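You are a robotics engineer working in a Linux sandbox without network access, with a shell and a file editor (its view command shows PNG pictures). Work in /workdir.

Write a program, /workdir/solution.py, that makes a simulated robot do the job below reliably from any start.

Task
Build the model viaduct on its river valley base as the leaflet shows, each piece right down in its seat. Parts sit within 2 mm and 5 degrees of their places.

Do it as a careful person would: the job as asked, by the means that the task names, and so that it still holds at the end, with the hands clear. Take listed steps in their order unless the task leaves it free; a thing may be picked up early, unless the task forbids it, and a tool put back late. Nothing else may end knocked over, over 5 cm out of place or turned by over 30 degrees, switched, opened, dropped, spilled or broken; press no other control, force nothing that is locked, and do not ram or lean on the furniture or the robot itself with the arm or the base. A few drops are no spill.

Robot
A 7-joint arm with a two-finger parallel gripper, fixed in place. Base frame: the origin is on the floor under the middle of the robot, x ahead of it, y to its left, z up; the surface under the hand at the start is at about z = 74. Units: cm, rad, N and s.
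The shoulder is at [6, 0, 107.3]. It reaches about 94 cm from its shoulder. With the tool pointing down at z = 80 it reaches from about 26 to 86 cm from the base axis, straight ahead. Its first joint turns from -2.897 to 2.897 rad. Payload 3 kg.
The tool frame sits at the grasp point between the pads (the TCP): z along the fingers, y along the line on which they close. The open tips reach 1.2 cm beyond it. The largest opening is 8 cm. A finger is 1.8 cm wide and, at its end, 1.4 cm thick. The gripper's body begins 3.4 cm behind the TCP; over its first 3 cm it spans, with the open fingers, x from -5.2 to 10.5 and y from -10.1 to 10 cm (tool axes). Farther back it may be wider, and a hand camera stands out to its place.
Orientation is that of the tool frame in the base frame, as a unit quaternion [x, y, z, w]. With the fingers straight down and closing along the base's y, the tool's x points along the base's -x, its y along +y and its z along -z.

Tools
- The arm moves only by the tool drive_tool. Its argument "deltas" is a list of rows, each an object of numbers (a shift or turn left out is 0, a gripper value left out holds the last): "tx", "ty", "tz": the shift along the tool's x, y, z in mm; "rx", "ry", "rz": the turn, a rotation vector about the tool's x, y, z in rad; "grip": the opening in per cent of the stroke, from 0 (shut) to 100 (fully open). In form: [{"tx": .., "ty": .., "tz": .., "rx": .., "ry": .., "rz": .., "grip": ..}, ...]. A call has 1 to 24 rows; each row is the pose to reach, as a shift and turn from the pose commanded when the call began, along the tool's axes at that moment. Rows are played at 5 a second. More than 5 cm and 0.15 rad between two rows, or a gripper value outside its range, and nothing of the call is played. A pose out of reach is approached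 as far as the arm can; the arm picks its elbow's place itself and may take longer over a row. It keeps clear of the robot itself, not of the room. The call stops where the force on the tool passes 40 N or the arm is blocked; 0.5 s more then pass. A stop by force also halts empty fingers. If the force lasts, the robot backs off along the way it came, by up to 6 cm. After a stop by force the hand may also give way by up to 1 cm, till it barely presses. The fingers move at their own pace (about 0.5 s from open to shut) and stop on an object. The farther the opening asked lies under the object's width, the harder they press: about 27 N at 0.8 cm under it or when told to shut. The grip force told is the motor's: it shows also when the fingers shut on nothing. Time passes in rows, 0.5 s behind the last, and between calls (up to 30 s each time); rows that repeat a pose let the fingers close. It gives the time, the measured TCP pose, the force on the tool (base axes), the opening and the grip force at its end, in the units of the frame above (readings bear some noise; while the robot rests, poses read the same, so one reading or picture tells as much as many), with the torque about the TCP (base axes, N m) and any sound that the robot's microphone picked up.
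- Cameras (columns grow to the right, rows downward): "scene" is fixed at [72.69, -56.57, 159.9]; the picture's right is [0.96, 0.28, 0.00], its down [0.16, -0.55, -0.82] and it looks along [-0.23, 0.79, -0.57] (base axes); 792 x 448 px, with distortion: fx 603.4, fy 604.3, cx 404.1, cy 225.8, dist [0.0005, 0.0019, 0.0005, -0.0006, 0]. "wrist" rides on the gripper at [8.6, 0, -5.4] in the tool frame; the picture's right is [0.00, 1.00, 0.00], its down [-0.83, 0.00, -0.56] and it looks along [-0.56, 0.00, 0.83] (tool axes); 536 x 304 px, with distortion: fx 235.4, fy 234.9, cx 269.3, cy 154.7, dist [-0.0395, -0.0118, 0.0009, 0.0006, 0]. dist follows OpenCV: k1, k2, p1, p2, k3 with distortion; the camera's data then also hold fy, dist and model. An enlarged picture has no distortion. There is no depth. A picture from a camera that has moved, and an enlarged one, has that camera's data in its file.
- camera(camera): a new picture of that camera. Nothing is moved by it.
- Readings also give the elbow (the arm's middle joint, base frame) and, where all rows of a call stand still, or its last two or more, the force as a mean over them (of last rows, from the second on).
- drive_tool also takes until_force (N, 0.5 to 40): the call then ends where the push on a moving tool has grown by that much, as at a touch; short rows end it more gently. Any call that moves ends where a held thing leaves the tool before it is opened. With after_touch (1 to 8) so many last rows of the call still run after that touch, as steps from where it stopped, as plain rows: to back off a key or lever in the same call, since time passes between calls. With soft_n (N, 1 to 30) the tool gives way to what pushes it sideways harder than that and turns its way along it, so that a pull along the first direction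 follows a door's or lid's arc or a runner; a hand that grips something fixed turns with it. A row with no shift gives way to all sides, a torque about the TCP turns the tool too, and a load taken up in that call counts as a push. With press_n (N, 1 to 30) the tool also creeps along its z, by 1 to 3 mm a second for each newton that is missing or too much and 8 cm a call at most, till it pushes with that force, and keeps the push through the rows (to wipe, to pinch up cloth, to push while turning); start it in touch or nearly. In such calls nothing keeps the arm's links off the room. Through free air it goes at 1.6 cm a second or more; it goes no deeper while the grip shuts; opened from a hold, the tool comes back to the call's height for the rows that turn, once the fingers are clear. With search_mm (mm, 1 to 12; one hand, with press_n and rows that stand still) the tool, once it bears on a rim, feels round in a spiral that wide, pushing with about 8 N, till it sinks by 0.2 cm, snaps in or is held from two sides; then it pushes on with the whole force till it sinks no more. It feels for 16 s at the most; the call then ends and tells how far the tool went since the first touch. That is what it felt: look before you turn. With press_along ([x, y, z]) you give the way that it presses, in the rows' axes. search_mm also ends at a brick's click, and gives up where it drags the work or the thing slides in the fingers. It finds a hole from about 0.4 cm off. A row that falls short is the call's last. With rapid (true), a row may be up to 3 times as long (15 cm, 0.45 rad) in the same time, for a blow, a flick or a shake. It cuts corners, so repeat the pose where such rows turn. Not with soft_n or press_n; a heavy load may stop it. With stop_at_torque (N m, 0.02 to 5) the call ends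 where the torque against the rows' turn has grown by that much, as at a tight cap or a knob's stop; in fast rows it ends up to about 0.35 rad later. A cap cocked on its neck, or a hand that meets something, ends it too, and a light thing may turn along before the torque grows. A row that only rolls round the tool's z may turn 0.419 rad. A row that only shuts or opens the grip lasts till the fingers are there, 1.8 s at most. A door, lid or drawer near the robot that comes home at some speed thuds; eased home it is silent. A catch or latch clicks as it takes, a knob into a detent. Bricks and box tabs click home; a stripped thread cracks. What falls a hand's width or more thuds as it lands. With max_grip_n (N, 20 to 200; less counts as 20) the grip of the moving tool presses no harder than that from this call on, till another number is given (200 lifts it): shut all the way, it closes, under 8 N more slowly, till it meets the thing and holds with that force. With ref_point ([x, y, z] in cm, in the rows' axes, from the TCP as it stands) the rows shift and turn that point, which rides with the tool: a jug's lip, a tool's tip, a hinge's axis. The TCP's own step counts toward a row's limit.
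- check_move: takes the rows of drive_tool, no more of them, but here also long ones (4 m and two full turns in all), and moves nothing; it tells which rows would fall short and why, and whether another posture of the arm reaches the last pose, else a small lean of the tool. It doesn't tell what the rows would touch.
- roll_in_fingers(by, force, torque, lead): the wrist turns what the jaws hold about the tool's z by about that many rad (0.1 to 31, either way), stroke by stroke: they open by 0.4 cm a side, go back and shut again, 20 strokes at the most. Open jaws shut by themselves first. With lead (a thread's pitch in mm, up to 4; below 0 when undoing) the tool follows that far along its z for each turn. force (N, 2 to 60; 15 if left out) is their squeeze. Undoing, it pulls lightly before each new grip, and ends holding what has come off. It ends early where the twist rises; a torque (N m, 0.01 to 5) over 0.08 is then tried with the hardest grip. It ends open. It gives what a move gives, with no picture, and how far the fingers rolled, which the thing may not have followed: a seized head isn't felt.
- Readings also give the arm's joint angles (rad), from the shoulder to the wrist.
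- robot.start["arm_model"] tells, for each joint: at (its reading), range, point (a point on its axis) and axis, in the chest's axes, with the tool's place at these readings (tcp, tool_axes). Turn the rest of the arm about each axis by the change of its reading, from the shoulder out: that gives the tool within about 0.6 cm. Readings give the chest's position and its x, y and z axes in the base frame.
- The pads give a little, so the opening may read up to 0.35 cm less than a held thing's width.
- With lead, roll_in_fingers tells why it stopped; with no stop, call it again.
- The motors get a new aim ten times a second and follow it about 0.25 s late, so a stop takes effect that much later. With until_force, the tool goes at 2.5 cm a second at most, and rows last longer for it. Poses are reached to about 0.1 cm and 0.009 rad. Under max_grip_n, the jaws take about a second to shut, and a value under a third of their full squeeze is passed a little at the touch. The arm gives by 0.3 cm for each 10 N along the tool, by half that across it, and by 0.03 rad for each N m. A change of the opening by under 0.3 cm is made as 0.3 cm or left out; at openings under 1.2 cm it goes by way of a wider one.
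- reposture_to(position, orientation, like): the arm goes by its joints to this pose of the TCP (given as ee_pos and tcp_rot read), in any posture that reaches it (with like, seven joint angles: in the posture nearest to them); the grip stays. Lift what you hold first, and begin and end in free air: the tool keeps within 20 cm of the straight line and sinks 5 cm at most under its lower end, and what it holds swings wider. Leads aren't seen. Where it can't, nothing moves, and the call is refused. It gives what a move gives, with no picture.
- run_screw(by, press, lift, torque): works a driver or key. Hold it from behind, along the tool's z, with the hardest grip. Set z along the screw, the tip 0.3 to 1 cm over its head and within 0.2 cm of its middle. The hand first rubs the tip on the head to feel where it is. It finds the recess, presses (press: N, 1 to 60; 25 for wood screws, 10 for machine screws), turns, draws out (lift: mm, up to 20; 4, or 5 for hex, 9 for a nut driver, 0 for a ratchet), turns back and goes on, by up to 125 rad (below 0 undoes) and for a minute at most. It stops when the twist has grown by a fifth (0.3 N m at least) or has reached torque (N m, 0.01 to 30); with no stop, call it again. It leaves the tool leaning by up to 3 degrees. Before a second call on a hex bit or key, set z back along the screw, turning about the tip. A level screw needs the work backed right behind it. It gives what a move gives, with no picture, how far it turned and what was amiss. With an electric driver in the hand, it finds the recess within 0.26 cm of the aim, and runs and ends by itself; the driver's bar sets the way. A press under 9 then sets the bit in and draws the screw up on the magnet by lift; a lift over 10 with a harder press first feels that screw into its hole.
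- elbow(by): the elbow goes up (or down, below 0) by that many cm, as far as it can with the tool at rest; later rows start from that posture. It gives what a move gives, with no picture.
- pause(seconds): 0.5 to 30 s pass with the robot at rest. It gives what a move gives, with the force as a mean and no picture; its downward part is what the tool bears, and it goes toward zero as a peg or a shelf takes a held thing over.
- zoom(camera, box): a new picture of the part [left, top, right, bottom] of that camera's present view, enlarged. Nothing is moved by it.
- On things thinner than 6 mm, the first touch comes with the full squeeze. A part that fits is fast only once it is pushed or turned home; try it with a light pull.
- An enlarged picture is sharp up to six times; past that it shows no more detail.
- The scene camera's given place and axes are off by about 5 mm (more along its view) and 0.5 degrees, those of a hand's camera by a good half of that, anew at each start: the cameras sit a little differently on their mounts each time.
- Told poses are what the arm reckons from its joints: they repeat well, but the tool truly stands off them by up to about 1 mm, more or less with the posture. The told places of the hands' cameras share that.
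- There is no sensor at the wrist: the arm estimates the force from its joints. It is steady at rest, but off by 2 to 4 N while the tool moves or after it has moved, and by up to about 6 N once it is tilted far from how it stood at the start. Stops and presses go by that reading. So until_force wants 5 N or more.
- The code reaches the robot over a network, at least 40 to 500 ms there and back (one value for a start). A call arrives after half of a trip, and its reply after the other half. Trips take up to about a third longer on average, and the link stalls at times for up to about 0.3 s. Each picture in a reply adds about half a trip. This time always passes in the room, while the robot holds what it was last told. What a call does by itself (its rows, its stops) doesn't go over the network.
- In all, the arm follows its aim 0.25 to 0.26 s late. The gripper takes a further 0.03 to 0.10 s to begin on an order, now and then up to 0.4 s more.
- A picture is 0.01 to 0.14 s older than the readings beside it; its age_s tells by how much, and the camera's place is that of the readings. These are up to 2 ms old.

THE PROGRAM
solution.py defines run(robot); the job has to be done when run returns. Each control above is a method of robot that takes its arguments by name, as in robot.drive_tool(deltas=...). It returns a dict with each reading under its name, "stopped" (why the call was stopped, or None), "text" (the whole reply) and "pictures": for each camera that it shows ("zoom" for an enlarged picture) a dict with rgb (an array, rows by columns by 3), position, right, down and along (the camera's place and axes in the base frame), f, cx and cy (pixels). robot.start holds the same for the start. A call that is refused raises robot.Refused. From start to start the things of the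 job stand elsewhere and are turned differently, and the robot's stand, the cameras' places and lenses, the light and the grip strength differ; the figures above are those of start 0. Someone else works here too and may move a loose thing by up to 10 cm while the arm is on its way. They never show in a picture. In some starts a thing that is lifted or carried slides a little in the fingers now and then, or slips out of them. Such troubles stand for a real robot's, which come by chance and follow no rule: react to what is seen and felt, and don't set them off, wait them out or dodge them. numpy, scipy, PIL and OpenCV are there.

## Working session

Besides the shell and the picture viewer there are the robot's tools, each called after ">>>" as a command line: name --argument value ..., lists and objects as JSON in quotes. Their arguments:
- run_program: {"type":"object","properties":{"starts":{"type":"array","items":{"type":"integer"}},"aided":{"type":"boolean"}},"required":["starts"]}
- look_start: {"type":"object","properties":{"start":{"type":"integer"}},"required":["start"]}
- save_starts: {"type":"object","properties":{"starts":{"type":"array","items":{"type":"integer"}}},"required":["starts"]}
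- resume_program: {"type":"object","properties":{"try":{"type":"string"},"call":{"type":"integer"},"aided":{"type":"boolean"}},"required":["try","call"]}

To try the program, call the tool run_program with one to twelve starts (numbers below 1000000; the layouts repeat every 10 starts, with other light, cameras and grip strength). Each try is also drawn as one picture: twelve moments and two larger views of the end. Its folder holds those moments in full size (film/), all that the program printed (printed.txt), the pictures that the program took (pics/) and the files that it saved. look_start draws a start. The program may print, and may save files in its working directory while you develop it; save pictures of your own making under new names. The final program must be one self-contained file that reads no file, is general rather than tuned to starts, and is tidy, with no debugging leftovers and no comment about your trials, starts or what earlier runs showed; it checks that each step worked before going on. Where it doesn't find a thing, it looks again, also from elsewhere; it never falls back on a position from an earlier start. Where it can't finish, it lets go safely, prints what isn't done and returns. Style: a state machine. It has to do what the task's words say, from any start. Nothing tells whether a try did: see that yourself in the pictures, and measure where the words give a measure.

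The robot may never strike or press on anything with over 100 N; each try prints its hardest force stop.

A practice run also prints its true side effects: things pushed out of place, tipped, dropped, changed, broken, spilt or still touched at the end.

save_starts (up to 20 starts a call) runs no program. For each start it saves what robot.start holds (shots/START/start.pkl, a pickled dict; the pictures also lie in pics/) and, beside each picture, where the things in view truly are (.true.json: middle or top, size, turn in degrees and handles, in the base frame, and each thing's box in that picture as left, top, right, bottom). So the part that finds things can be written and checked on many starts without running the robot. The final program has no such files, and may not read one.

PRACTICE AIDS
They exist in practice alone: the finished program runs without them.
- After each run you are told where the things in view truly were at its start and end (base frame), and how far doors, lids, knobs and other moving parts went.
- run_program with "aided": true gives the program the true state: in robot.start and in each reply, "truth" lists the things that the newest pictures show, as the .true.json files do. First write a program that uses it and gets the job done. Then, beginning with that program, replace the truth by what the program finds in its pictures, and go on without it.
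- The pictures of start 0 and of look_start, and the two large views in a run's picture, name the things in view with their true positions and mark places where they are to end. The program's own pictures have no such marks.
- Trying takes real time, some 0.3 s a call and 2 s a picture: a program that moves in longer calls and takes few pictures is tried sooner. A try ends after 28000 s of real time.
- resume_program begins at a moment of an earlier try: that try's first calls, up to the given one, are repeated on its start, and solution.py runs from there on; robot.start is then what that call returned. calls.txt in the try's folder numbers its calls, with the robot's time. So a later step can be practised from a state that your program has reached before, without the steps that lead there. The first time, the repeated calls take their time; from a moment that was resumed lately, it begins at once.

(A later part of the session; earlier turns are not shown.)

```bash
cd /workdir/dev; cat kit.py arm.py
```

```text
# ---------------------------------------------------------------- the kit

SIDES = (-1, 1)
RIVER, BANK, SPRINGING, DECK = 1.42, 3.62, 9.1, 15.7
AXIS, SPAN = 2.0, 10.8
TRAY, HOLDER = 0.6, 0.65


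def base_solids():
    solids = [(block(0, 0, 43.95, 14.85, 0, 1.36), "soil"), (block(0, 0, 17.04, 14.85, 1.36, 1.44), "water"),
              (peg(-17.5, -4.98, 2.16, 1.18, 3.63, 0.67, 0.15), "pale")]
    for side in SIDES:
        bank = [(side * x, z) for x, z in ((8.52, 1.36), (8.52, 1.44), (13.5, 3.63), (21.9, 3.63), (21.9, 1.36))]
        solids += [(extrude(bank, 1, -7.4, 7.4), "grass"),
                   (peg(side * SPAN / 2, AXIS, 1.35, 2.96, 1.44, 0.78, 0.15), "pale"),
                   (peg(side * 17.5, AXIS, 1.35, 2.96, 3.63, 0.78, 0.15), "pale")]
    return solids


def footing_solids():
    cutwaters = [(0, side * 4.3, z) for side in SIDES for z in (0, 1.6)]
    return [(np.vstack([block(0, 0, 3.2, 5.6, 0, 2.2), cutwaters]), "granite"),
            (peg(0, 0, 1.35, 2.96, 2.2, 0.78, 0.15), "pale")]


def pier_solids():
    ribs = [(peg(side * 0.65, 0, 0.57, 2.36, 5.49, 0.6, 0.14), "pale") for side in SIDES]
    return [(block(0, 0, 2.5, 5.0, 0, 5.14), "stone"), (block(0, 0, 2.79, 5.28, 5.14, 5.49), "pale")] + ribs


def abutment_solids():
    """The ledge that carries an arch points along -x."""
    solids = [(block(-0.63, 0, 4.65, 5.0, 0, 5.49), "stone"), (block(0, 0, 3.39, 5.0, 5.49, 11.12), "stone"),
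              (block(0, 0, 3.39, 5.79, 11.12, 12.09), "pale"), (peg(0, 0, 1.1, 1.18, 12.09, 0.6, 0.14), "pale"),
              (peg(-2.33, 0, 0.57, 2.36, 5.49, 0.6, 0.14), "pale")]
    for side in SIDES:
        solids += [(block(0.05, side * 2.43, 3.3, 0.75, 12.09, 14.33), "stone"),
                   (block(0.05, side * 2.43, 3.39, 0.83, 14.33, 14.59), "pale")]
    return solids


def arch_solids():
    curve = [(4.17 * np.cos(angle), 0.8 + 4.17 * np.sin(angle)) for angle in np.linspace(0, np.pi, 11)]
    solids = [(extrude([a, b, (b[0], 5.65), (a[0], 5.65)], 1, -2.5, 2.5), "stone") for a, b in zip(curve, curve[1:])]
    for side in SIDES:
        solids += [(block(side * 4.765, 0, 1.19, 5.0, 0, 5.65), "stone"),
                   (block(0, side * 2.3, 9.7, 0.58, 6.5, 6.62), "slot")]
    return solids + [(block(0, 0, 10.72, 5.79, 5.65, 6.61), "pale")]


def track_solids():
    rails = [(block(0, side * 0.875, 39, 0.13, 1.24, 1.31), "rail") for side in SIDES]
    return [(block(0, 0, 39, 3.39, 0, 0.8), "ballast")] + rails


def parapet_solids():
    """The origin is at the foot of the wall, above the tongue."""
    return [(peg(0, 0, 9.6, 0.55, 0, 0.6, 0.13) * (1, 1, -1), "pale"), (block(0, 0, 10.72, 0.59, 0, 2.02), "brick"),
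            (block(0, 0, 10.72, 0.61, 2.02, 2.21), "pale")]


def hut_solids():
    """The door and the window face -y."""
    return [(block(0, 0, 3.6, 2.4, 0, 2.51), "timber"),
            (extrude([(-1.3, 2.51), (1.3, 2.51), (0, 3.31)], 0, -1.9, 1.9), "slate"),
            (block(-0.8, -1.2, 1.0, 0.04, 0.01, 2.2), "door"), (block(0.8, -1.2, 1.0, 0.04, 1.1, 2.01), "glass")]


def tray_solids(length, width, holders=()):
    return [(block(0, 0, length, width, 0, TRAY), "wood")] + [
        (block(x, y, 11.2, 1.58, TRAY, TRAY + HOLDER), "wood") for x, y in holders]


class Grip:
    """A way to hold a part: the tool's pose in the part's frame, and the width between the pads."""

    def __init__(self, width, camera_yaw, tips, lean, shift, cost):
        rise = 1.2 * np.cos(lean) + 0.9 * abs(np.sin(lean))
        self.width, self.cost = width, cost
        self.tool = pose((0, 0, tips + rise), tool_axes(camera_yaw, lean))
        self.tool[:2, 3] = shift * np.cos(camera_yaw), shift * np.sin(camera_yaw)


def tool_axes(camera_yaw, lean=0.0):
    """Fingers down, the camera towards a yaw; a positive lean lowers the camera."""
    return turn(UP * camera_yaw) @ np.diag([1.0, -1.0, -1.0]) @ turn((0, -lean, 0))


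def grips(width, camera_yaws, tips, leans, shifts=(0,), cost=0.0):
    """Grips from above, with the finger tips reaching down to a height on the part. Angles in degrees."""
    return [Grip(width, np.radians(yaw), tips, np.radians(lean), shift, cost + abs(lean) / 12 + abs(shift) / 1.5)
            for yaw in camera_yaws for lean in leans for shift in shifts]


class Kind:
    """A kind of thing. `grain` is the size of the details by which it is searched for, `entry` the
    depth to which it goes into its seat, `reversible` whether it looks the same turned end for end."""

    def __init__(self, name, solids, grain, reversible=True, entry=0.0, holds=()):
        self.name, self.shape, self.grain, self.reversible = name, Shape(solids), grain, reversible
        self.entry, self.grips = entry, holds
        self.skin = self.shape.skin(0.8)
        self.foot = self.shape.hull[self.shape.hull[:, 2] < 0.05]
        self.ends = [np.eye(4), flat_pose(0, 0, 0, np.pi)] if reversible else [np.eye(4)]
        self.rests = [np.eye(4)]
        for rest in self.shape.rests() if holds else ():
            if all(rest[2, :3] @ (known @ end)[2, :3] < 0.98 for known, end in product(self.rests, self.ends)):
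                self.rests.append(rest)


class Part(Body):
    def __init__(self, kind, place):
        super().__init__(kind.shape, place)
        self.kind = kind

    def overlaps(self, bodies):
        skin = apply(self.pose, self.kind.skin)
        others = [body for body in bodies if body is not self]
        return any(np.mean(body.distance(skin, 0.1) < -0.2) > 0.02 or
                   (body.kind is self.kind and np.linalg.norm(body.middle - self.middle) < 2.5)
                   for body in others if body.kind not in TRAYS)


TOP = Shape([(block(0, 0, 400, 400, -2, 0), "table")])
BASE = Kind("base", base_solids(), 1.3, reversible=False)
FOOTING = Kind("pier footing", footing_solids(), 0.45, entry=0.8, holds=grips(3.2, (90, 270), 0.4, (0, 12, -12)))
PIER = Kind("pier", pier_solids(), 0.4, entry=0.8, holds=grips(2.5, (90, 270), 2.7, (0, 12, -12)))
ABUTMENT = Kind("abutment", abutment_solids(), 0.5, reversible=False, entry=0.8,
                holds=grips(5.8, (180,), 10.7, (0, 8, 16, -8, -16)) + grips(5.8, (0,), 10.7, (0, 16, -16), cost=1)
                + grips(3.4, (90, 270), 10.5, (0, 12, -12), cost=2))
ARCH = Kind("arch", arch_solids(), 0.45, entry=0.6,
            holds=grips(5.8, (0, 180), 5.1, (0, 10, 20, 25, 30, 35, 40, -10, -20), (0, 1.5, 3, 4.2)))
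TRACK = Kind("track", track_solids(), 0.7, entry=0.6, holds=grips(3.4, (0, 180), 0.22, (0,)))
PARAPET = Kind("parapet", parapet_solids(), 0.3, entry=0.6, holds=grips(0.6, (0, 180), 1.5, (0, 8, 14, -8, -14)))
HUT = Kind("hut", hut_solids(), 0.35, reversible=False, entry=0.7, holds=grips(3.8, (270,), 1.0, (15, 20, 25, 30)))

PIECES = (FOOTING, PIER, ABUTMENT, ARCH, TRACK, PARAPET, HUT)

HOLDERS = [(x, y) for x in (-14, 0, 14) for y in (1.2, 4.82)]
TRAYS = {
    Kind("masonry tray", tray_solids(19, 31), 1.2): (FOOTING, PIER, ABUTMENT, HUT),
    Kind("arch tray", tray_solids(17, 31), 1.2): (ARCH,),
    Kind("track tray", tray_solids(44, 13, HOLDERS), 1.2): (TRACK, PARAPET),
}

# The leaflet's steps 2 to 8: each piece and its seat in the frame of the base.
LEAFLET = (
    [(FOOTING, flat_pose(side * SPAN / 2, AXIS, RIVER)) for side in SIDES]
    + [(PIER, flat_pose(side * SPAN / 2, AXIS, BANK)) for side in SIDES]
    + [(ABUTMENT, flat_pose(17.9, AXIS, BANK)), (ABUTMENT, flat_pose(-17.9, AXIS, BANK, np.pi))]
    + [(ARCH, flat_pose(bay * SPAN, AXIS, SPRINGING)) for bay in (-1, 1, 0)]
    + [(TRACK, flat_pose(0, AXIS, DECK))]
    + [(PARAPET, flat_pose(bay * SPAN, AXIS + side * 2.3, DECK)) for side in (1, -1) for bay in (-1, 1, 0)]
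    + [(HUT, flat_pose(-17.5, -4.98, BANK))]
)


# ---------------------------------------------------------------- the robot

FINGER = Shape([(block(0, 0.72, 1.85, 1.44, -0.95, 1.2), "rubber"),
                (loft((0, 1.0, 2.0, 1.1, -0.9), (0, 1.95, 2.1, 1.4, -3.4)), "metal")])
PALM = Shape([
    (block(0, 0, 4.2, 20.2, -10.5, -3.4), "metal"), (block(-4.1, 0, 2.2, 3.0, -8.2, -4.1), "rubber"),
    (apply(pose((8.6, 0, -5.4), turn((0, -0.6, 0))), block(0, 0, 2.4, 2.4, -2.5, 0)), "rubber"),
    (loft((5.0, 0, 6.0, 1.0, -9.6), (8.5, 0, 1.5, 1.0, -6.5)), "rubber"),
    (extrude([(4.8 * np.cos(a), 4.8 * np.sin(a)) for a in np.arange(8) * np.pi / 4], 2, -27, -10.5), "metal"),
])
FINGER_SKIN, PALM_SKIN = FINGER.skin(0.35), PALM.skin(0.9)
STROKE = 8.0


def finger_poses(gap):
    return [flat_pose(0, gap / 2, 0), flat_pose(0, -gap / 2, 0, np.pi)]


def finger_skin(gap):
    return np.vstack([apply(place, FINGER_SKIN) for place in finger_poses(gap)])


def raised(place, height):
    return pose(UP * height) @ place


class Arm:
    """Straight moves of the tool, and what the arm can reach. `tool` is the measured pose, `aim` the commanded."""

    WRIST_RANGE = np.radians((-190, 102))

    def __init__(self, robot):
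        self.robot = robot
        model = robot.start["arm_model"]
        points, tcp, axis = np.array(model["point"]), np.array(model["tcp"]), np.array(model["axis"][6])
        self.shoulder = points[0] + robot.start["chest position"]
        self.links = np.linalg.norm(points[3] - points[0]), np.linalg.norm(points[4] - points[3])
        self.hand_length = (tcp - points[4]) @ axis
        self.wrist_offset = np.linalg.norm(np.cross(tcp - points[4], axis))
        self.note(robot.start)
        self.aim = self.tool

    def note(self, reply):
        self.tool = pose(reply["ee_pos"], Rotation.from_quat(reply["tcp_rot"]).as_matrix())
        self.gap, self.squeeze = reply["finger_gap"], reply["gripper_force"]
        self.stopped = reply["stopped"]

    def wrist(self, tool):
        inward = unit(apply(inverse(tool), self.shoulder) * (1, 1, 0))
        return apply(tool, inward * self.wrist_offset - UP * self.hand_length)

    def posture(self, tool):
        """The reach that is left at a tool pose, and about how far the last joint is turned there."""
        x, y, z = apply(inverse(tool), self.shoulder) + UP * self.hand_length
        spare = sum(self.links) - np.hypot(np.hypot(x, y) - self.wrist_offset, z)
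        return spare, (-np.arctan2(y, x) + 1.25 * np.pi) % (2 * np.pi) - 1.25 * np.pi

    def forearm_room(self, tool, points):
        """How far points are from the wrist and the forearm, taken to run straight to the shoulder."""
        wrist = self.wrist(tool)
        along = unit(self.shoulder - wrist)
        nearest = wrist + np.outer(((points - wrist) @ along).clip(0), along)
        return np.linalg.norm(points - nearest, axis=1).min() - 7.0

    def bend(self, tool):
        """About how far the hand is bent down from the line of the forearm, with the elbow up."""
        (upper, fore), line = self.links, self.wrist(tool) - self.shoulder
        distance = np.linalg.norm(line)
        corner = np.arccos(np.clip((fore ** 2 + distance ** 2 - upper ** 2) / (2 * fore * distance), -1, 1))
        forearm = np.arcsin(line[2] / distance) - corner - 0.21
        return forearm - np.arctan2(tool[2, 2], tool[:2, 2] @ unit(line[:2]))

    def strain(self, tool):
        """A cost for working at a tool pose and just over it; infinite where the arm cannot."""
        spare, wrist = self.posture(tool)
        spare = min(spare, self.posture(raised(tool, 5))[0])
        if not (0.7 < spare < 48 and tool[2, 2] < -0.55 and self.WRIST_RANGE[0] < wrist < self.WRIST_RANGE[1]):
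            return np.inf
        bend = self.bend(tool)
        cramp = 1.5 * max(0.0, 2.5 - spare) + 4 * max(0.0, 0.7 + tool[2, 2]) + 6 * max(0.0, 0.25 - bend)
        return cramp + 0.25 * wrist ** 2 if bend > -0.3 else np.inf

    def within_reach(self, tool, spare=0.7):
        """The pose itself or, if that is too far out, one drawn towards the shoulder."""
        tool = tool.copy()
        for _ in range(4):
            tool[:2, 3] += unit((self.shoulder - tool[:3, 3])[:2]) * max(0.0, spare - self.posture(tool)[0])
        return tool

    def path(self, start, goal, step):
        """Poses from start to goal, eased at both ends, that turn the way the last joint allows."""
        bearings = [np.arctan2(*(end[:2, 3] - self.shoulder[:2])[::-1]) for end in (start, goal)]
        swing = (bearings[1] - bearings[0] + np.pi) % (2 * np.pi) - np.pi
        swing -= self.posture(goal)[1] - self.posture(start)[1]
        rest = turn_vector(start[:3, :3].T @ turn(-UP * swing) @ goal[:3, :3])
        direct = turn_vector(start[:3, :3].T @ goal[:3, :3])
        if np.linalg.norm(direct) < 1.0:
            swing, rest = 0.0, direct
        shift = goal[:3, 3] - start[:3, 3]
        count = int(1.3 * max(np.linalg.norm(shift) / step, (abs(swing) + np.linalg.norm(rest)) / 0.13)) + 1
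        shares = np.arange(1, count + 1) / count
        shares -= 0.3 * np.sin(2 * np.pi * shares) / (2 * np.pi)
        return [pose(start[:3, 3] + share * shift, turn(UP * swing * share) @ start[:3, :3] @ turn(rest * share))
                for share in shares]

    def follow(self, poses, opening=None, **options):
        """Drives through poses. False if the move was cut short."""
        for first in range(0, len(poses), 24):
            rows = []
            for place in poses[first:first + 24]:
                twist = pose_twist(inverse(self.aim) @ place) * (10, 10, 10, 1, 1, 1)
                rows.append(dict(zip(("tx", "ty", "tz", "rx", "ry", "rz"), twist.tolist())))
                if opening is not None:
                    rows[-1]["grip"] = float(np.clip(100 * opening / STROKE, 0, 100))
            self.note(self.robot.drive_tool(deltas=rows, **options))
            if self.stopped or offset(self.tool, place) > 1.0:
                self.aim = self.tool
                return False
            # Single landings scatter, so only a part of each miss is taken to be the arm's bias.
            self.aim = place @ twist_pose(0.4 * pose_twist(inverse(place) @ self.tool))
        return True

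    def move(self, goal, step=3.0, opening=None, **options):
        return self.follow(self.path(self.aim, goal, step), opening, **options)

    def slide(self, shift, step=3.0, **options):
        """Moves without touching the orientation, which the arm keeps better than it finds it."""
        return self.move(pose(shift) @ self.aim, step, **options)

    def nudge(self, goal, axis):
        """A fine correction. The arm skips or rounds up tiny steps, so it goes by way of a small roll about an axis."""
        detour = pose(goal[:3, 3] + UP * 0.25, turn(axis * 0.03) @ goal[:3, :3])
        return self.follow(self.path(self.aim, detour, 0.5) + [goal], until_force=8)

    def set_opening(self, opening):
        self.follow([self.aim] * 2, opening)

    def holds(self, width):
        return width - 0.4 < self.gap < width + 0.3 and self.squeeze > 5


def camera_pose(picture):
    axes = np.column_stack([picture["right"], picture["down"], picture["along"]])
    return pose(picture["position"], Rotation.from_matrix(axes).as_matrix())


class Cameras:
    """Takes undistorted, enlarged pictures, with the cameras' poses corrected as far as they are known."""

    def __init__(self, robot, arm):
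        self.robot, self.arm = robot, arm
        self.frames = {name: View(picture["rgb"], picture["f"], (picture["cx"], picture["cy"]), camera_pose(picture))
                       for name, picture in robot.start["pictures"].items()}
        self.mount = inverse(arm.tool) @ self.frames["wrist"].pose
        self.correction = {"wrist": np.eye(4), "scene": np.eye(4)}

    def correct(self, camera, motion):
        self.correction[camera] = self.correction[camera] @ motion

    def look(self, camera, points=None, largest=3.0):
        """The camera's whole view, or that part of it which holds some points."""
        frame = self.frames[camera]
        if camera == "wrist":
            frame.pose = self.arm.tool @ self.mount
        size = np.array([frame.width, frame.height], float)
        middle, half = size / 2, size / 2
        if points is not None:
            pixels = frame.project(points).clip(0, size)
            low, high = pixels.min(axis=0), pixels.max(axis=0)
            half = size / 2 * np.clip(((high - low + 24) / size).max(), 1 / largest, 1)
            middle = np.clip((low + high) / 2, half, size - half)
        picture = self.robot.zoom(camera=camera, box=np.r_[middle - half, middle + half].tolist())["pictures"]["zoom"]
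        told = camera_pose(picture)
        view = View(picture["rgb"], picture["f"], (picture["cx"] - 0.5, picture["cy"] - 0.5),
                    told @ self.correction[camera])
        if camera == "wrist":
            self.arm.tool = told @ inverse(self.mount)
        view.screens = [Body(FINGER, self.arm.tool @ place) for place in finger_poses(self.arm.gap)]
        return view

    def aimed(self, target, camera_yaw, lean, height):
        """The tool pose, at a height over a point, from which the hand camera looks at that point."""
        tool = pose(rotation=tool_axes(camera_yaw, lean))
        camera = tool @ self.mount
        tool[:3, 3] = target - camera[:3, 3] + camera[:3, 2] * (height + camera[2, 3]) / camera[2, 2]
        return self.arm.within_reach(tool, 2.0)
```

```bash
cd /workdir/dev; cat bench.py
```

```text
# ---------------------------------------------------------------- the bench, and planning

TABLE = 74.0


class Transfer:
    """One piece's way to its seat (`step` is its place in the leaflet) or to a stopover on a tray."""

    def __init__(self, part, grip, openings, step=None, goal=None):
        self.part, self.grip, self.step, self.goal = part, grip, step, goal
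        self.taking, self.leaving = openings
        self.held = inverse(grip.tool)
        self.bumps = self.pushes = 0
        self.shaken = False


class Bench:
    """What is known of the things on the table, and how the hand can get at them."""

    def __init__(self, arm):
        self.arm = arm
        self.base, self.trays, self.loose, self.built = None, [], [], {}

    @property
    def model(self):
        return [self.base, *self.built.values()] if self.base else []

    @property
    def things(self):
        return self.model + self.trays + self.loose

    def others(self, part):
        return [thing for thing in self.things if thing is not part]

    def seat(self, step):
        return self.base.pose @ LEAFLET[step][1]

    def lay_flat(self, base_pose):
        """Puts the base, with all that is built on it, level on the table."""
        self.base.pose = flat_pose(*base_pose[:2, 3], TABLE, yaw_of(base_pose))
        for step, part in self.built.items():
            part.pose = self.seat(step)

    def missing(self, kind):
        wanted = sum(piece is kind and step not in self.built for step, (piece, _) in enumerate(LEAFLET))
        return wanted - sum(part.kind is kind for part in self.loose)

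    def ground(self, middle, radius, pitch):
        """Spots round a point on which something could lie, by the material there."""
        size = int(2 * radius / pitch) + 1
        camera = pose((*middle[:2], TABLE + 2000), tool_axes(0))
        view = View(np.zeros((size, size, 3)), 2000 / pitch, (size / 2, size / 2), camera)
        rendering = Rendering(view, self.model + self.trays + [Body(TOP, pose(UP * TABLE))])
        pixels = np.indices((size, size)).reshape(2, -1).T
        pixels = pixels[np.linalg.norm(pixels - view.centre, axis=1) < size / 2]
        faces, rays = rendering.at(pixels), view.rays(pixels)
        spots = apply(camera, rays / np.einsum("ij,ij->i", rays, rendering.planes[faces])[:, None])
        materials = rendering.materials[faces]
        return {MATERIALS[index]: spots[materials == index] for index in set(materials)}

    def room(self, points, scene):
        return min([points[:, 2].min() - TABLE] + [body.distance(points, 1.5).min() for body in scene])

    def headroom(self, points, scene, margin):
        """How far points have to rise to be over everything that stands near or under them."""
        rise = TABLE + margin - points[:, 2].min()
        for body in scene:
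            corners = body.corners
            sides = ConvexHull(corners[:, :2]).equations
            over = (points[:, :2] @ sides[:, :2].T + sides[:, 2]).max(axis=1) < margin
            if over.any():
                rise = max(rise, corners[:, 2].max() + margin - points[over, 2].min())
        return rise

    def opening(self, part, grip, scene):
        """How wide the fingers can open round a part where it is; None if the hand or arm has no room there."""
        tool = part.pose @ grip.tool
        palm = apply(tool, PALM_SKIN)
        if self.room(palm, scene) < 0.6 or part.distance(palm).min() < 0.25:
            return None
        if self.arm.forearm_room(tool, np.vstack([body.corners for body in scene])) < 1.0:
            return None
        for play in (1.8, 1.2, 0.7):
            gap = min(grip.width + play, STROKE)
            if self.room(apply(tool, finger_skin(gap)), scene) > 0.12:
                return gap
        return None

    def ways_to_take(self, part, scene):
        """Yields (cost, grip, opening), the easiest first."""
        rated = [(grip.cost + self.arm.strain(part.pose @ grip.tool), grip) for grip in part.kind.grips]
        for cost, grip in sorted(rated, key=lambda entry: entry[0]):
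            opening = self.opening(part, grip, scene) if cost < np.inf else None
            if opening:
                yield cost, grip, opening

    def to_seat(self, parts, step):
        """The easiest way to carry one of some parts straight to a seat."""
        kind, rated = LEAFLET[step][0], []
        for part, end, grip in product(parts, kind.ends, kind.grips):
            cost = self.arm.strain(part.pose @ grip.tool) + self.arm.strain(self.seat(step) @ end @ grip.tool)
            rated.append((cost + grip.cost, part, end, grip))
        for cost, part, end, grip in sorted(rated, key=lambda entry: entry[0]):
            if cost == np.inf:
                break
            scene = self.others(part)
            taking = self.opening(part, grip, scene)
            leaving = taking and self.opening(Part(kind, self.seat(step) @ end), grip, scene)
            if leaving:
                return Transfer(part, grip, (taking, leaving), step, LEAFLET[step][1] @ end)
        return None

    def way_down(self, kind, seat, height):
        """Where to stop between a height and a seat: heights, and shifts along the viaduct away from a neighbour."""
        low = kind.entry + 0.6
        levels = np.arange(height, low, -0.15)
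        rooms = {aside: np.array([self.room(apply(pose(UP * level + self.base.pose[:3, 0] * aside) @ seat, kind.skin),
                                            self.model) for level in np.r_[levels, low]]) for aside in (0, 0.2, -0.2)}
        aside = 0 if rooms[0].min() > 0.25 else max(rooms, key=lambda aside: rooms[aside].min())
        gates = levels[rooms[aside][:-1] < 0.15] + 0.3
        return [(height, aside)] + [(gate, aside) for gate in gates[:1] if gate < height - 0.3] + [(low, 0)]

    def free_places(self, part, rest):
        """Poses on the trays at which a part would lie clear of everything else."""
        kind, scene = part.kind, self.others(part)
        for tray in self.trays:
            length, width = tray.shape.high[:2] * 2
            for yaw in np.arange(12) * np.pi / 6:
                lying = flat_pose(0, 0, TRAY, yaw) @ kind.rests[rest]
                span = np.abs(apply(lying, kind.shape.hull)[:, :2]).max(axis=0) * 2 + 1
                if span[0] > length or span[1] > width:
                    continue
                for spot in spots_in(np.eye(4), length - span[0], width - span[1], 2.5):
                    place = tray.pose @ pose(spot) @ lying
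                    skin = apply(place, kind.skin)
                    skin = skin[skin[:, 2] < TABLE + TRAY + 1.5] + UP * 0.3
                    if tray.distance(skin).min() > 0.15 and all(
                            body.distance(skin, 1.5).min() >= 1.5 for body in scene if body is not tray):
                        yield place

    def to_stopover(self, part, rest=0):
        """The easiest way to set a part down on a tray, where it can be taken again with an upright hand."""
        scene = self.others(part)
        ways = list(islice(self.ways_to_take(part, scene), 6))
        places = list(self.free_places(part, rest)) if ways else []
        easiest = sorted(part.kind.grips, key=lambda grip: grip.cost)[:2]
        rated = []
        for place in places:
            later = min(self.arm.strain(place @ grip.tool) for grip in easiest)
            later += 0.02 * offset(place, part.pose)
            rated += [(later + cost + self.arm.strain(place @ grip.tool), place, grip, taking)
                      for cost, grip, taking in ways if later < np.inf]
        for cost, place, grip, taking in sorted(rated, key=lambda entry: entry[0]):
            if cost == np.inf:
                break
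            stand_in = Part(part.kind, place)
            leaving = self.opening(stand_in, grip, scene)
            if leaving and any(self.opening(stand_in, other, scene) for other in easiest):
                return Transfer(part, grip, (taking, leaving), goal=place)
        return None

    def shut_in(self, step):
        """The loose parts that can be taken now, but no longer once a step is done."""
        piece = Part(LEAFLET[step][0], self.seat(step))
        return [part for part in self.loose if part.kind is not piece.kind
                and not any(self.ways_to_take(part, self.others(part) + [piece]))
                and any(self.ways_to_take(part, self.others(part)))]
```

```bash
cd /workdir/dev; cat builder.py
```

```text
# ---------------------------------------------------------------- the state machine

# Where the hand camera looks from, in the base's frame: the point looked at, camera yaw and lean in degrees.
STATIONS = [(-28, -6, 290, 0), (-14, -6, 345, 12), (0, -10, 270, -15), (14, -6, 195, 0),
            (34, -8, 230, 12), (34, -8, 310, 0)]

# How far a pose may be off, as shifts and turns. Negative entries are not widened when more leeway is given.
LYING = np.array([0.3, 0.3, -0.06, -0.003, -0.003, 0.03])
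PROPPED = np.array([0.3, 0.3, -0.2, -0.03, -0.03, 0.03])
STANDING = np.array([0.12, 0.12, -0.08, -0.003, -0.003, 0.005])
IN_HAND = np.array([0.08, -0.07, 0.2, -0.012, 0.015, -0.012])
SEATED = np.array([0.15, 0.15, 0.2, 0.02, 0.02, 0.02])
PUSH = 14.0
DITHER = (0, -1, 1, -2, 2)


class Builder:
    """Each state is a method that does one thing, checks it and returns the state that follows."""

    def __init__(self, robot):
        self.arm = Arm(robot)
        self.cameras = Cameras(robot, self.arm)
        self.bench = Bench(self.arm)
        self.job, self.carrying = None, False
        self.lost_at, self.searches = None, 0
        self.setbacks = Counter()

    def run(self):
        state = self.find_base
        while state:
            state = state()

    def setback(self, reason, limit, state):
        """Goes on with a state, unless the same thing has gone wrong too often for the present step."""
        key = reason, len(self.bench.built)
        self.setbacks[key] += 1
        if self.setbacks[key] <= limit:
            return state
        print(f"Giving up: {reason}.")
        return self.give_up

    def lose(self, reason, where):
        """Forgets the part in work, so that it is looked for round a point."""
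        self.bench.loose.remove(self.job.part)
        self.carrying, self.lost_at, self.searches = False, where.copy(), 0
        return self.setback(f"the {self.job.part.kind.name} {reason}", 5, self.seek)

    # ---- moving

    def outline(self, tool):
        """Points on the hand and on what it carries, with the tool at a pose."""
        points = [PALM_SKIN, finger_skin(self.arm.gap)]
        if self.carrying:
            points.append(apply(self.job.held, self.job.part.kind.skin))
        return apply(tool, np.vstack(points))

    def above(self, tool, margin):
        obstacles = self.bench.others(self.job.part if self.carrying else None)
        return raised(tool, max(0.0, self.bench.headroom(self.outline(tool), obstacles, margin)))

    def travel(self, goal, opening=None):
        """Up, across over everything that stands in between, and down to a pose."""
        arm = self.arm
        height = max(self.above(place, 2.5)[2, 3] for place in [arm.aim] + arm.path(arm.aim, goal, 4.0))
        start, end = (arm.within_reach(raised(place, height - place[2, 3])) for place in (arm.aim, goal))
        return arm.follow(arm.path(arm.aim, start, 3.0) + arm.path(start, end, 4.5) + arm.path(end, goal, 3.0), opening)

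    def target(self):
        job = self.job
        return job.goal if job.step is None else self.bench.base.pose @ job.goal

    def hover(self, height, aside=0.0):
        """The tool pose that holds the part over its goal."""
        shift = UP * height + self.bench.base.pose[:3, 0] * aside
        return pose(shift) @ self.target() @ inverse(self.job.held)

    def dropped(self):
        return not self.arm.holds(self.job.grip.width)

    # ---- looking

    def pictures_of(self, points):
        return [self.cameras.look("wrist"), self.cameras.look("wrist", points)]

    def refit_part(self, views, part, leeway=(1, 4)):
        sigma = LYING if part.pose[2, 2] > 0.9995 else PROPPED
        frame = flat_pose(*part.middle, yaw_of(part.pose))
        return refit(views, [part], self.bench.things, frame, sigma, leeway)

    def refit_model(self, views, frame, leeway=(1, 4)):
        return refit(views, self.bench.model, self.bench.things, frame, STANDING, leeway)

    def calibrate(self, views):
        self.cameras.correct("wrist", calibrate(views, self.bench.things, self.cameras.correction["wrist"]))

    def tour(self, tools):
        """Pictures of the hand camera from some poses, taken in the handier order."""
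        if offset(tools[-1], self.arm.tool) < offset(tools[0], self.arm.tool):
            tools = tools[::-1]
        views = []
        for tool in tools:
            self.travel(self.above(tool, 2.5))
            views.append(self.cameras.look("wrist"))
        return views

    # ---- taking stock

    def find_base(self):
        arm, bench = self.arm, self.bench
        spots = spots_in(flat_pose(*arm.shoulder[:2], TABLE), 176, 176, 1.5)
        spots = spots[np.abs(np.linalg.norm(spots[:, :2] - arm.shoulder[:2], axis=1) - 60) < 28]
        for camera in ("scene", "wrist"):
            for bench.base in search([self.cameras.look(camera)], BASE, [], {"table": spots}):
                return self.survey
        return self.setback("the base is not to be seen", 6, self.find_base)

    def survey(self):
        arm, bench = self.arm, self.bench
        arm.move(arm.within_reach(raised(arm.tool, max(0.0, TABLE + 24 - arm.tool[2, 3]))), opening=STROKE)
        bench.trays, bench.loose = [], []
        origin = bench.base.pose
        views = self.tour([self.cameras.aimed(apply(origin, (x, y, 0)), yaw_of(origin) + np.radians(yaw),
                                              np.radians(lean), 24) for x, y, yaw, lean in STATIONS])
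        locate(views, [bench.base], [], origin, np.abs(STANDING) * (7, 7, 3, 1, 1, 5))
        bench.lay_flat(bench.base.pose)
        self.calibrate(views)
        if not self.refit_model(views, origin):
            self.cameras.correction["wrist"] = np.eye(4)
            return self.setback("the base is not to be seen", 6, self.find_base)
        spots = spots_in(bench.base.pose @ flat_pose(0, -8, 0), 110, 50, 1.5)
        for tray_kind, kinds in TRAYS.items():
            best = []
            guesses = search(views, tray_kind, bench.things, {"table": spots}, 3, least=0.2)
            for tray, end in product(guesses, tray_kind.ends):
                best = max(best, self.search_tray(views, Part(tray_kind, tray.pose @ end)), key=len)
                if len(best) > sum(map(bench.missing, kinds)):
                    break
            if best:
                bench.trays.append(best[0])
                bench.loose += best[1:]
                spots = spots[best[0].distance(spots, 6.0) > 5]
        self.calibrate(views)
        return self.select

    def search_tray(self, views, tray):
        """The tray, followed by the pieces that stand square on it."""
        found = [tray]
        for kind in filter(self.bench.missing, TRAYS[tray.kind]):
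            if kind is PARAPET:
                spots = apply(tray.pose, [(x, y, TRAY + HOLDER) for x, y in HOLDERS])
            else:
                spots = spots_in(raised(tray.pose, TRAY), *tray.shape.high[:2] * 2, kind.grain)
            yaws = yaw_of(tray.pose) + np.arange(2 if kind.reversible else 4) * np.pi / 2
            found += search(views, kind, self.bench.things + found, {"wood": spots}, self.bench.missing(kind), yaws)
        return found

    def seek(self):
        """Looks for missing pieces, in whatever way they lie, in widening circles and from new sides."""
        arm, bench = self.arm, self.bench
        radius, height = 14 + 7 * self.searches, 21 + 3 * self.searches
        middle = np.r_[self.lost_at[:2], TABLE + 1]
        inward = np.arctan2(*(arm.shoulder - middle)[1::-1])
        sides = (-55, 45, 135) if self.searches % 2 == 0 else (-85, 0, 95, 170)
        arm.move(arm.within_reach(raised(arm.aim, max(0.0, TABLE + height - arm.aim[2, 3]))), opening=STROKE)
        views = self.tour([self.cameras.aimed(middle, inward - np.radians(side), 0.0, height) for side in sides])
        for thing in bench.trays + bench.loose:
            if in_sight(views, thing, bench.things) and thing in bench.loose and not self.refit_part(views, thing):
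                bench.loose.remove(thing)
        for kind in filter(bench.missing, PIECES):
            ground = bench.ground(middle, radius, kind.grain)
            bench.loose += search(views, kind, bench.things, ground, bench.missing(kind),
                                  rests=range(len(kind.rests)), tilt=0.05)
        self.searches += 1
        return self.select

    # ---- one piece

    def select(self):
        bench = self.bench
        step = min(set(range(len(LEAFLET))) - set(bench.built), default=None)
        if step is None:
            return self.finish
        kind = LEAFLET[step][0]
        parts = [part for part in bench.loose if part.kind is kind]
        if not parts:
            return self.setback(f"no {kind.name} is to be seen", 2, self.seek)
        stopovers = (bench.to_stopover(part) for part in bench.shut_in(step))
        self.job = (next(filter(None, stopovers), None) or bench.to_seat(parts, step)
                    or next(filter(None, map(bench.to_stopover, parts)), None))
        if not self.job:
            return self.setback(f"no {kind.name} can be taken", 0, self.select)
        return self.look_at_end if self.job.part.kind is TRACK else self.approach

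    def look_at_end(self):
        """Finds where the long track lies lengthwise."""
        part = self.job.part
        tool = part.pose @ self.job.grip.tool
        views = self.tour([self.above(raised(tool @ pose((17, 0, 0)), 7), 2.5)])
        end = pose(apply(tool, (19, 0, 0)), part.pose[:3, :3])
        if not refit(views, [part], self.bench.things, end, LYING * (4, 1, 1, 1, 1, 0.3), (1, 2)):
            return self.lose("is not where it was", part.middle)
        return self.approach

    def approach(self):
        """Hovers over the part and looks whether it lies where it is thought to."""
        job = self.job
        for _ in range(2):
            aim = job.part.pose @ job.grip.tool
            self.travel(self.above(aim, 1.8), job.taking)
            if not self.refit_part([self.cameras.look("wrist", job.part.corners, 2.0)], job.part):
                return self.lose("is not where it was", job.part.middle)
            if offset(job.part.pose @ job.grip.tool, aim) < 0.6:
                return self.grasp
        return self.setback("the part keeps moving", 4, self.select)

    def grasp(self):
        arm, job = self.arm, self.job
        aim = job.part.pose @ job.grip.tool
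        over = raised(aim, arm.aim[2, 3] - aim[2, 3] - 0.5)
        arm.follow(arm.path(arm.aim, over, 0.5) + arm.path(over, aim, 0.65), until_force=8)
        if offset(arm.tool, aim) < 0.35:
            if arm.stopped:
                arm.slide(UP * 0.2)
            arm.set_opening(0)
            if not self.dropped():
                job.held = inverse(arm.tool) @ job.part.pose
                self.carrying = True
                return self.carry
            arm.set_opening(job.taking)
        arm.move(self.above(arm.aim, 1.8), 1.5)
        return self.setback(f"the {job.part.kind.name} could not be gripped", 3, self.approach)

    def carry(self):
        arm = self.arm
        arrived = arm.slide(UP * 1.5, 0.7) and self.travel(self.above(self.hover(0), 1.0))
        if self.dropped():
            return self.lose("slipped out", arm.tool[:3, 3])
        if not arrived:
            return self.setback("the way is blocked", 3, self.carry)
        return self.set_down if self.job.step is None else self.align

    def measure_held(self, views):
        arm, job = self.arm, self.job
        job.part.pose = arm.tool @ job.held
        leeway = (8, 3.5, 1) if job.shaken else (1, 3.5, 8)
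        if not refit(views, [job.part], self.bench.things, arm.tool, IN_HAND, leeway, 0.35):
            return False
        job.held, job.shaken = inverse(arm.tool) @ job.part.pose, False
        return True

    def set_down(self):
        arm, job = self.arm, self.job
        if self.measure_held([self.cameras.look("wrist")]):
            arm.move(self.above(self.hover(0), 1.0), 0.5, until_force=8)
        self.lower(-0.8, 0, 0.3, 8)
        return self.release

    def measure(self):
        """Finds the held part and the model in the same pictures, so that the camera's errors cancel."""
        arm, job = self.arm, self.job
        job.part.pose = arm.tool @ job.held
        views = self.pictures_of(np.vstack([job.part.corners, apply(self.target(), job.part.shape.hull)]))
        return self.refit_model(views, self.target()) & self.measure_held(views)

    def settle(self, height, aside):
        """Corrects the hand till the part hangs true over its goal."""
        arm, job = self.arm, self.job
        for _ in range(6):
            aim = self.hover(height, aside)
            askew = pose(job.part.pose[:3, 3], self.target()[:3, :3])
            if (offset(aim @ job.held, job.part.pose, job.part.shape.hull, 2) < 0.3
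                    and offset(askew, job.part.pose, job.part.shape.hull) < 0.2
                    and offset(askew, job.part.pose, job.part.kind.foot, 2) < 0.055 + job.part.shape.radius / 300):
                break
            if not arm.nudge(aim, self.bench.base.pose[:3, 0]):
                return False
            self.measure()
        return True

    def lower(self, height, aside, step, force):
        """Sets the part's foot over its goal, then goes straight down to a height."""
        arm = self.arm
        foot = (arm.tool @ self.job.held)[:3, 3] + (arm.aim - arm.tool)[:3, 3]
        shift = (self.hover(height, aside) @ self.job.held)[:3, 3] - foot
        over = pose(shift * (1, 1, 0) - UP * 0.15) @ arm.aim
        return arm.follow([over] + arm.path(over, pose(shift) @ arm.aim, step), until_force=force)

    def align(self):
        """Brings the part down to just over its seat, and measures before each narrow place."""
        arm, bench, job = self.arm, self.bench, self.job
        bench.lay_flat(bench.base.pose)
        if not self.measure():
            return self.setback(f"the {job.part.kind.name} is not to be seen over its seat", 3, self.look_aside)
        stops = bench.way_down(job.part.kind, self.target(), job.part.pose[2, 3] - self.target()[2, 3])
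        dither = 0.05 * DITHER[job.bumps % len(DITHER)]
        for (height, aside), (lower, _) in zip(stops, stops[1:]):
            if not (self.settle(height, aside + dither) and self.lower(lower, aside + dither, 0.45, 7)):
                job.bumps += 1
                return self.back_off(f"the {job.part.kind.name} meets something over its seat")
            self.measure()
        self.settle(*stops[-1])
        return self.insert

    def back_off(self, reason):
        arm, job = self.arm, self.job
        arm.move(self.above(arm.aim, 1.0), 1.0)
        if self.dropped():
            return self.lose("slipped out", arm.tool[:3, 3])
        job.shaken = True
        return self.setback(reason, 6, self.align)

    def look_aside(self):
        """Looks at the model and the held part from elsewhere, and comes back."""
        arm, job = self.arm, self.job
        self.travel(raised(pose(-6 * self.bench.base.pose[:3, 1]) @ arm.aim, 3))
        if self.dropped():
            return self.lose("slipped out", arm.tool[:3, 3])
        views = [self.cameras.look("wrist")]
        self.refit_model(views, self.target(), (1, 4, 15))
        self.measure_held(views)
        return self.carry

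    def insert(self):
        arm, job = self.arm, self.job
        self.lower(-0.8, 0.15 * DITHER[job.pushes % len(DITHER)] * (job.part.kind is TRACK), 0.2, PUSH)
        job.pushes += 1
        if (arm.tool @ job.held)[2, 3] - self.target()[2, 3] < 0.2 or self.dropped():
            return self.release
        return self.back_off(f"the {job.part.kind.name} does not go into its seat")

    def release(self):
        arm, job = self.arm, self.job
        job.part.pose = self.target()
        arm.set_opening(job.leaving)
        self.carrying = False
        over = self.above(arm.aim, 1.8)
        aside = pose(-4 * self.bench.base.pose[:3, 1] * (job.part.kind is PARAPET)) @ over
        arm.follow(arm.path(arm.aim, over, 1.5) + arm.path(over, self.above(aside, 1.8), 2.5))
        return self.verify

    def verify(self):
        bench, job = self.bench, self.job
        part = job.part
        views = self.pictures_of(part.corners)
        if job.step is None:
            return self.select if self.refit_part(views, part) else self.lose("has moved", part.middle)
        bench.lay_flat(bench.base.pose)
        self.refit_model(views, self.target())
        part.pose = self.target()
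        if not refit(views, [part], bench.things, self.target(), SEATED, least=0.35):
            return self.lose("has left its seat", part.middle)
        if offset(part.pose, self.target(), part.shape.hull) > 0.25:
            return self.setback(f"the {part.kind.name} is not seated", 3, self.select)
        bench.loose.remove(part)
        bench.built[job.step] = part
        bench.lay_flat(bench.base.pose)
        return self.select

    # ---- ending

    def finish(self):
        self.arm.move(self.arm.within_reach(raised(self.arm.tool, 8)))
        print("The viaduct is built.")

    def give_up(self):
        undone = Counter(kind.name for step, (kind, _) in enumerate(LEAFLET) if step not in self.bench.built)
        print("Not done:", ", ".join(f"{count} x {name}" for name, count in undone.items()))


def run(robot):
    Builder(robot).run()
```

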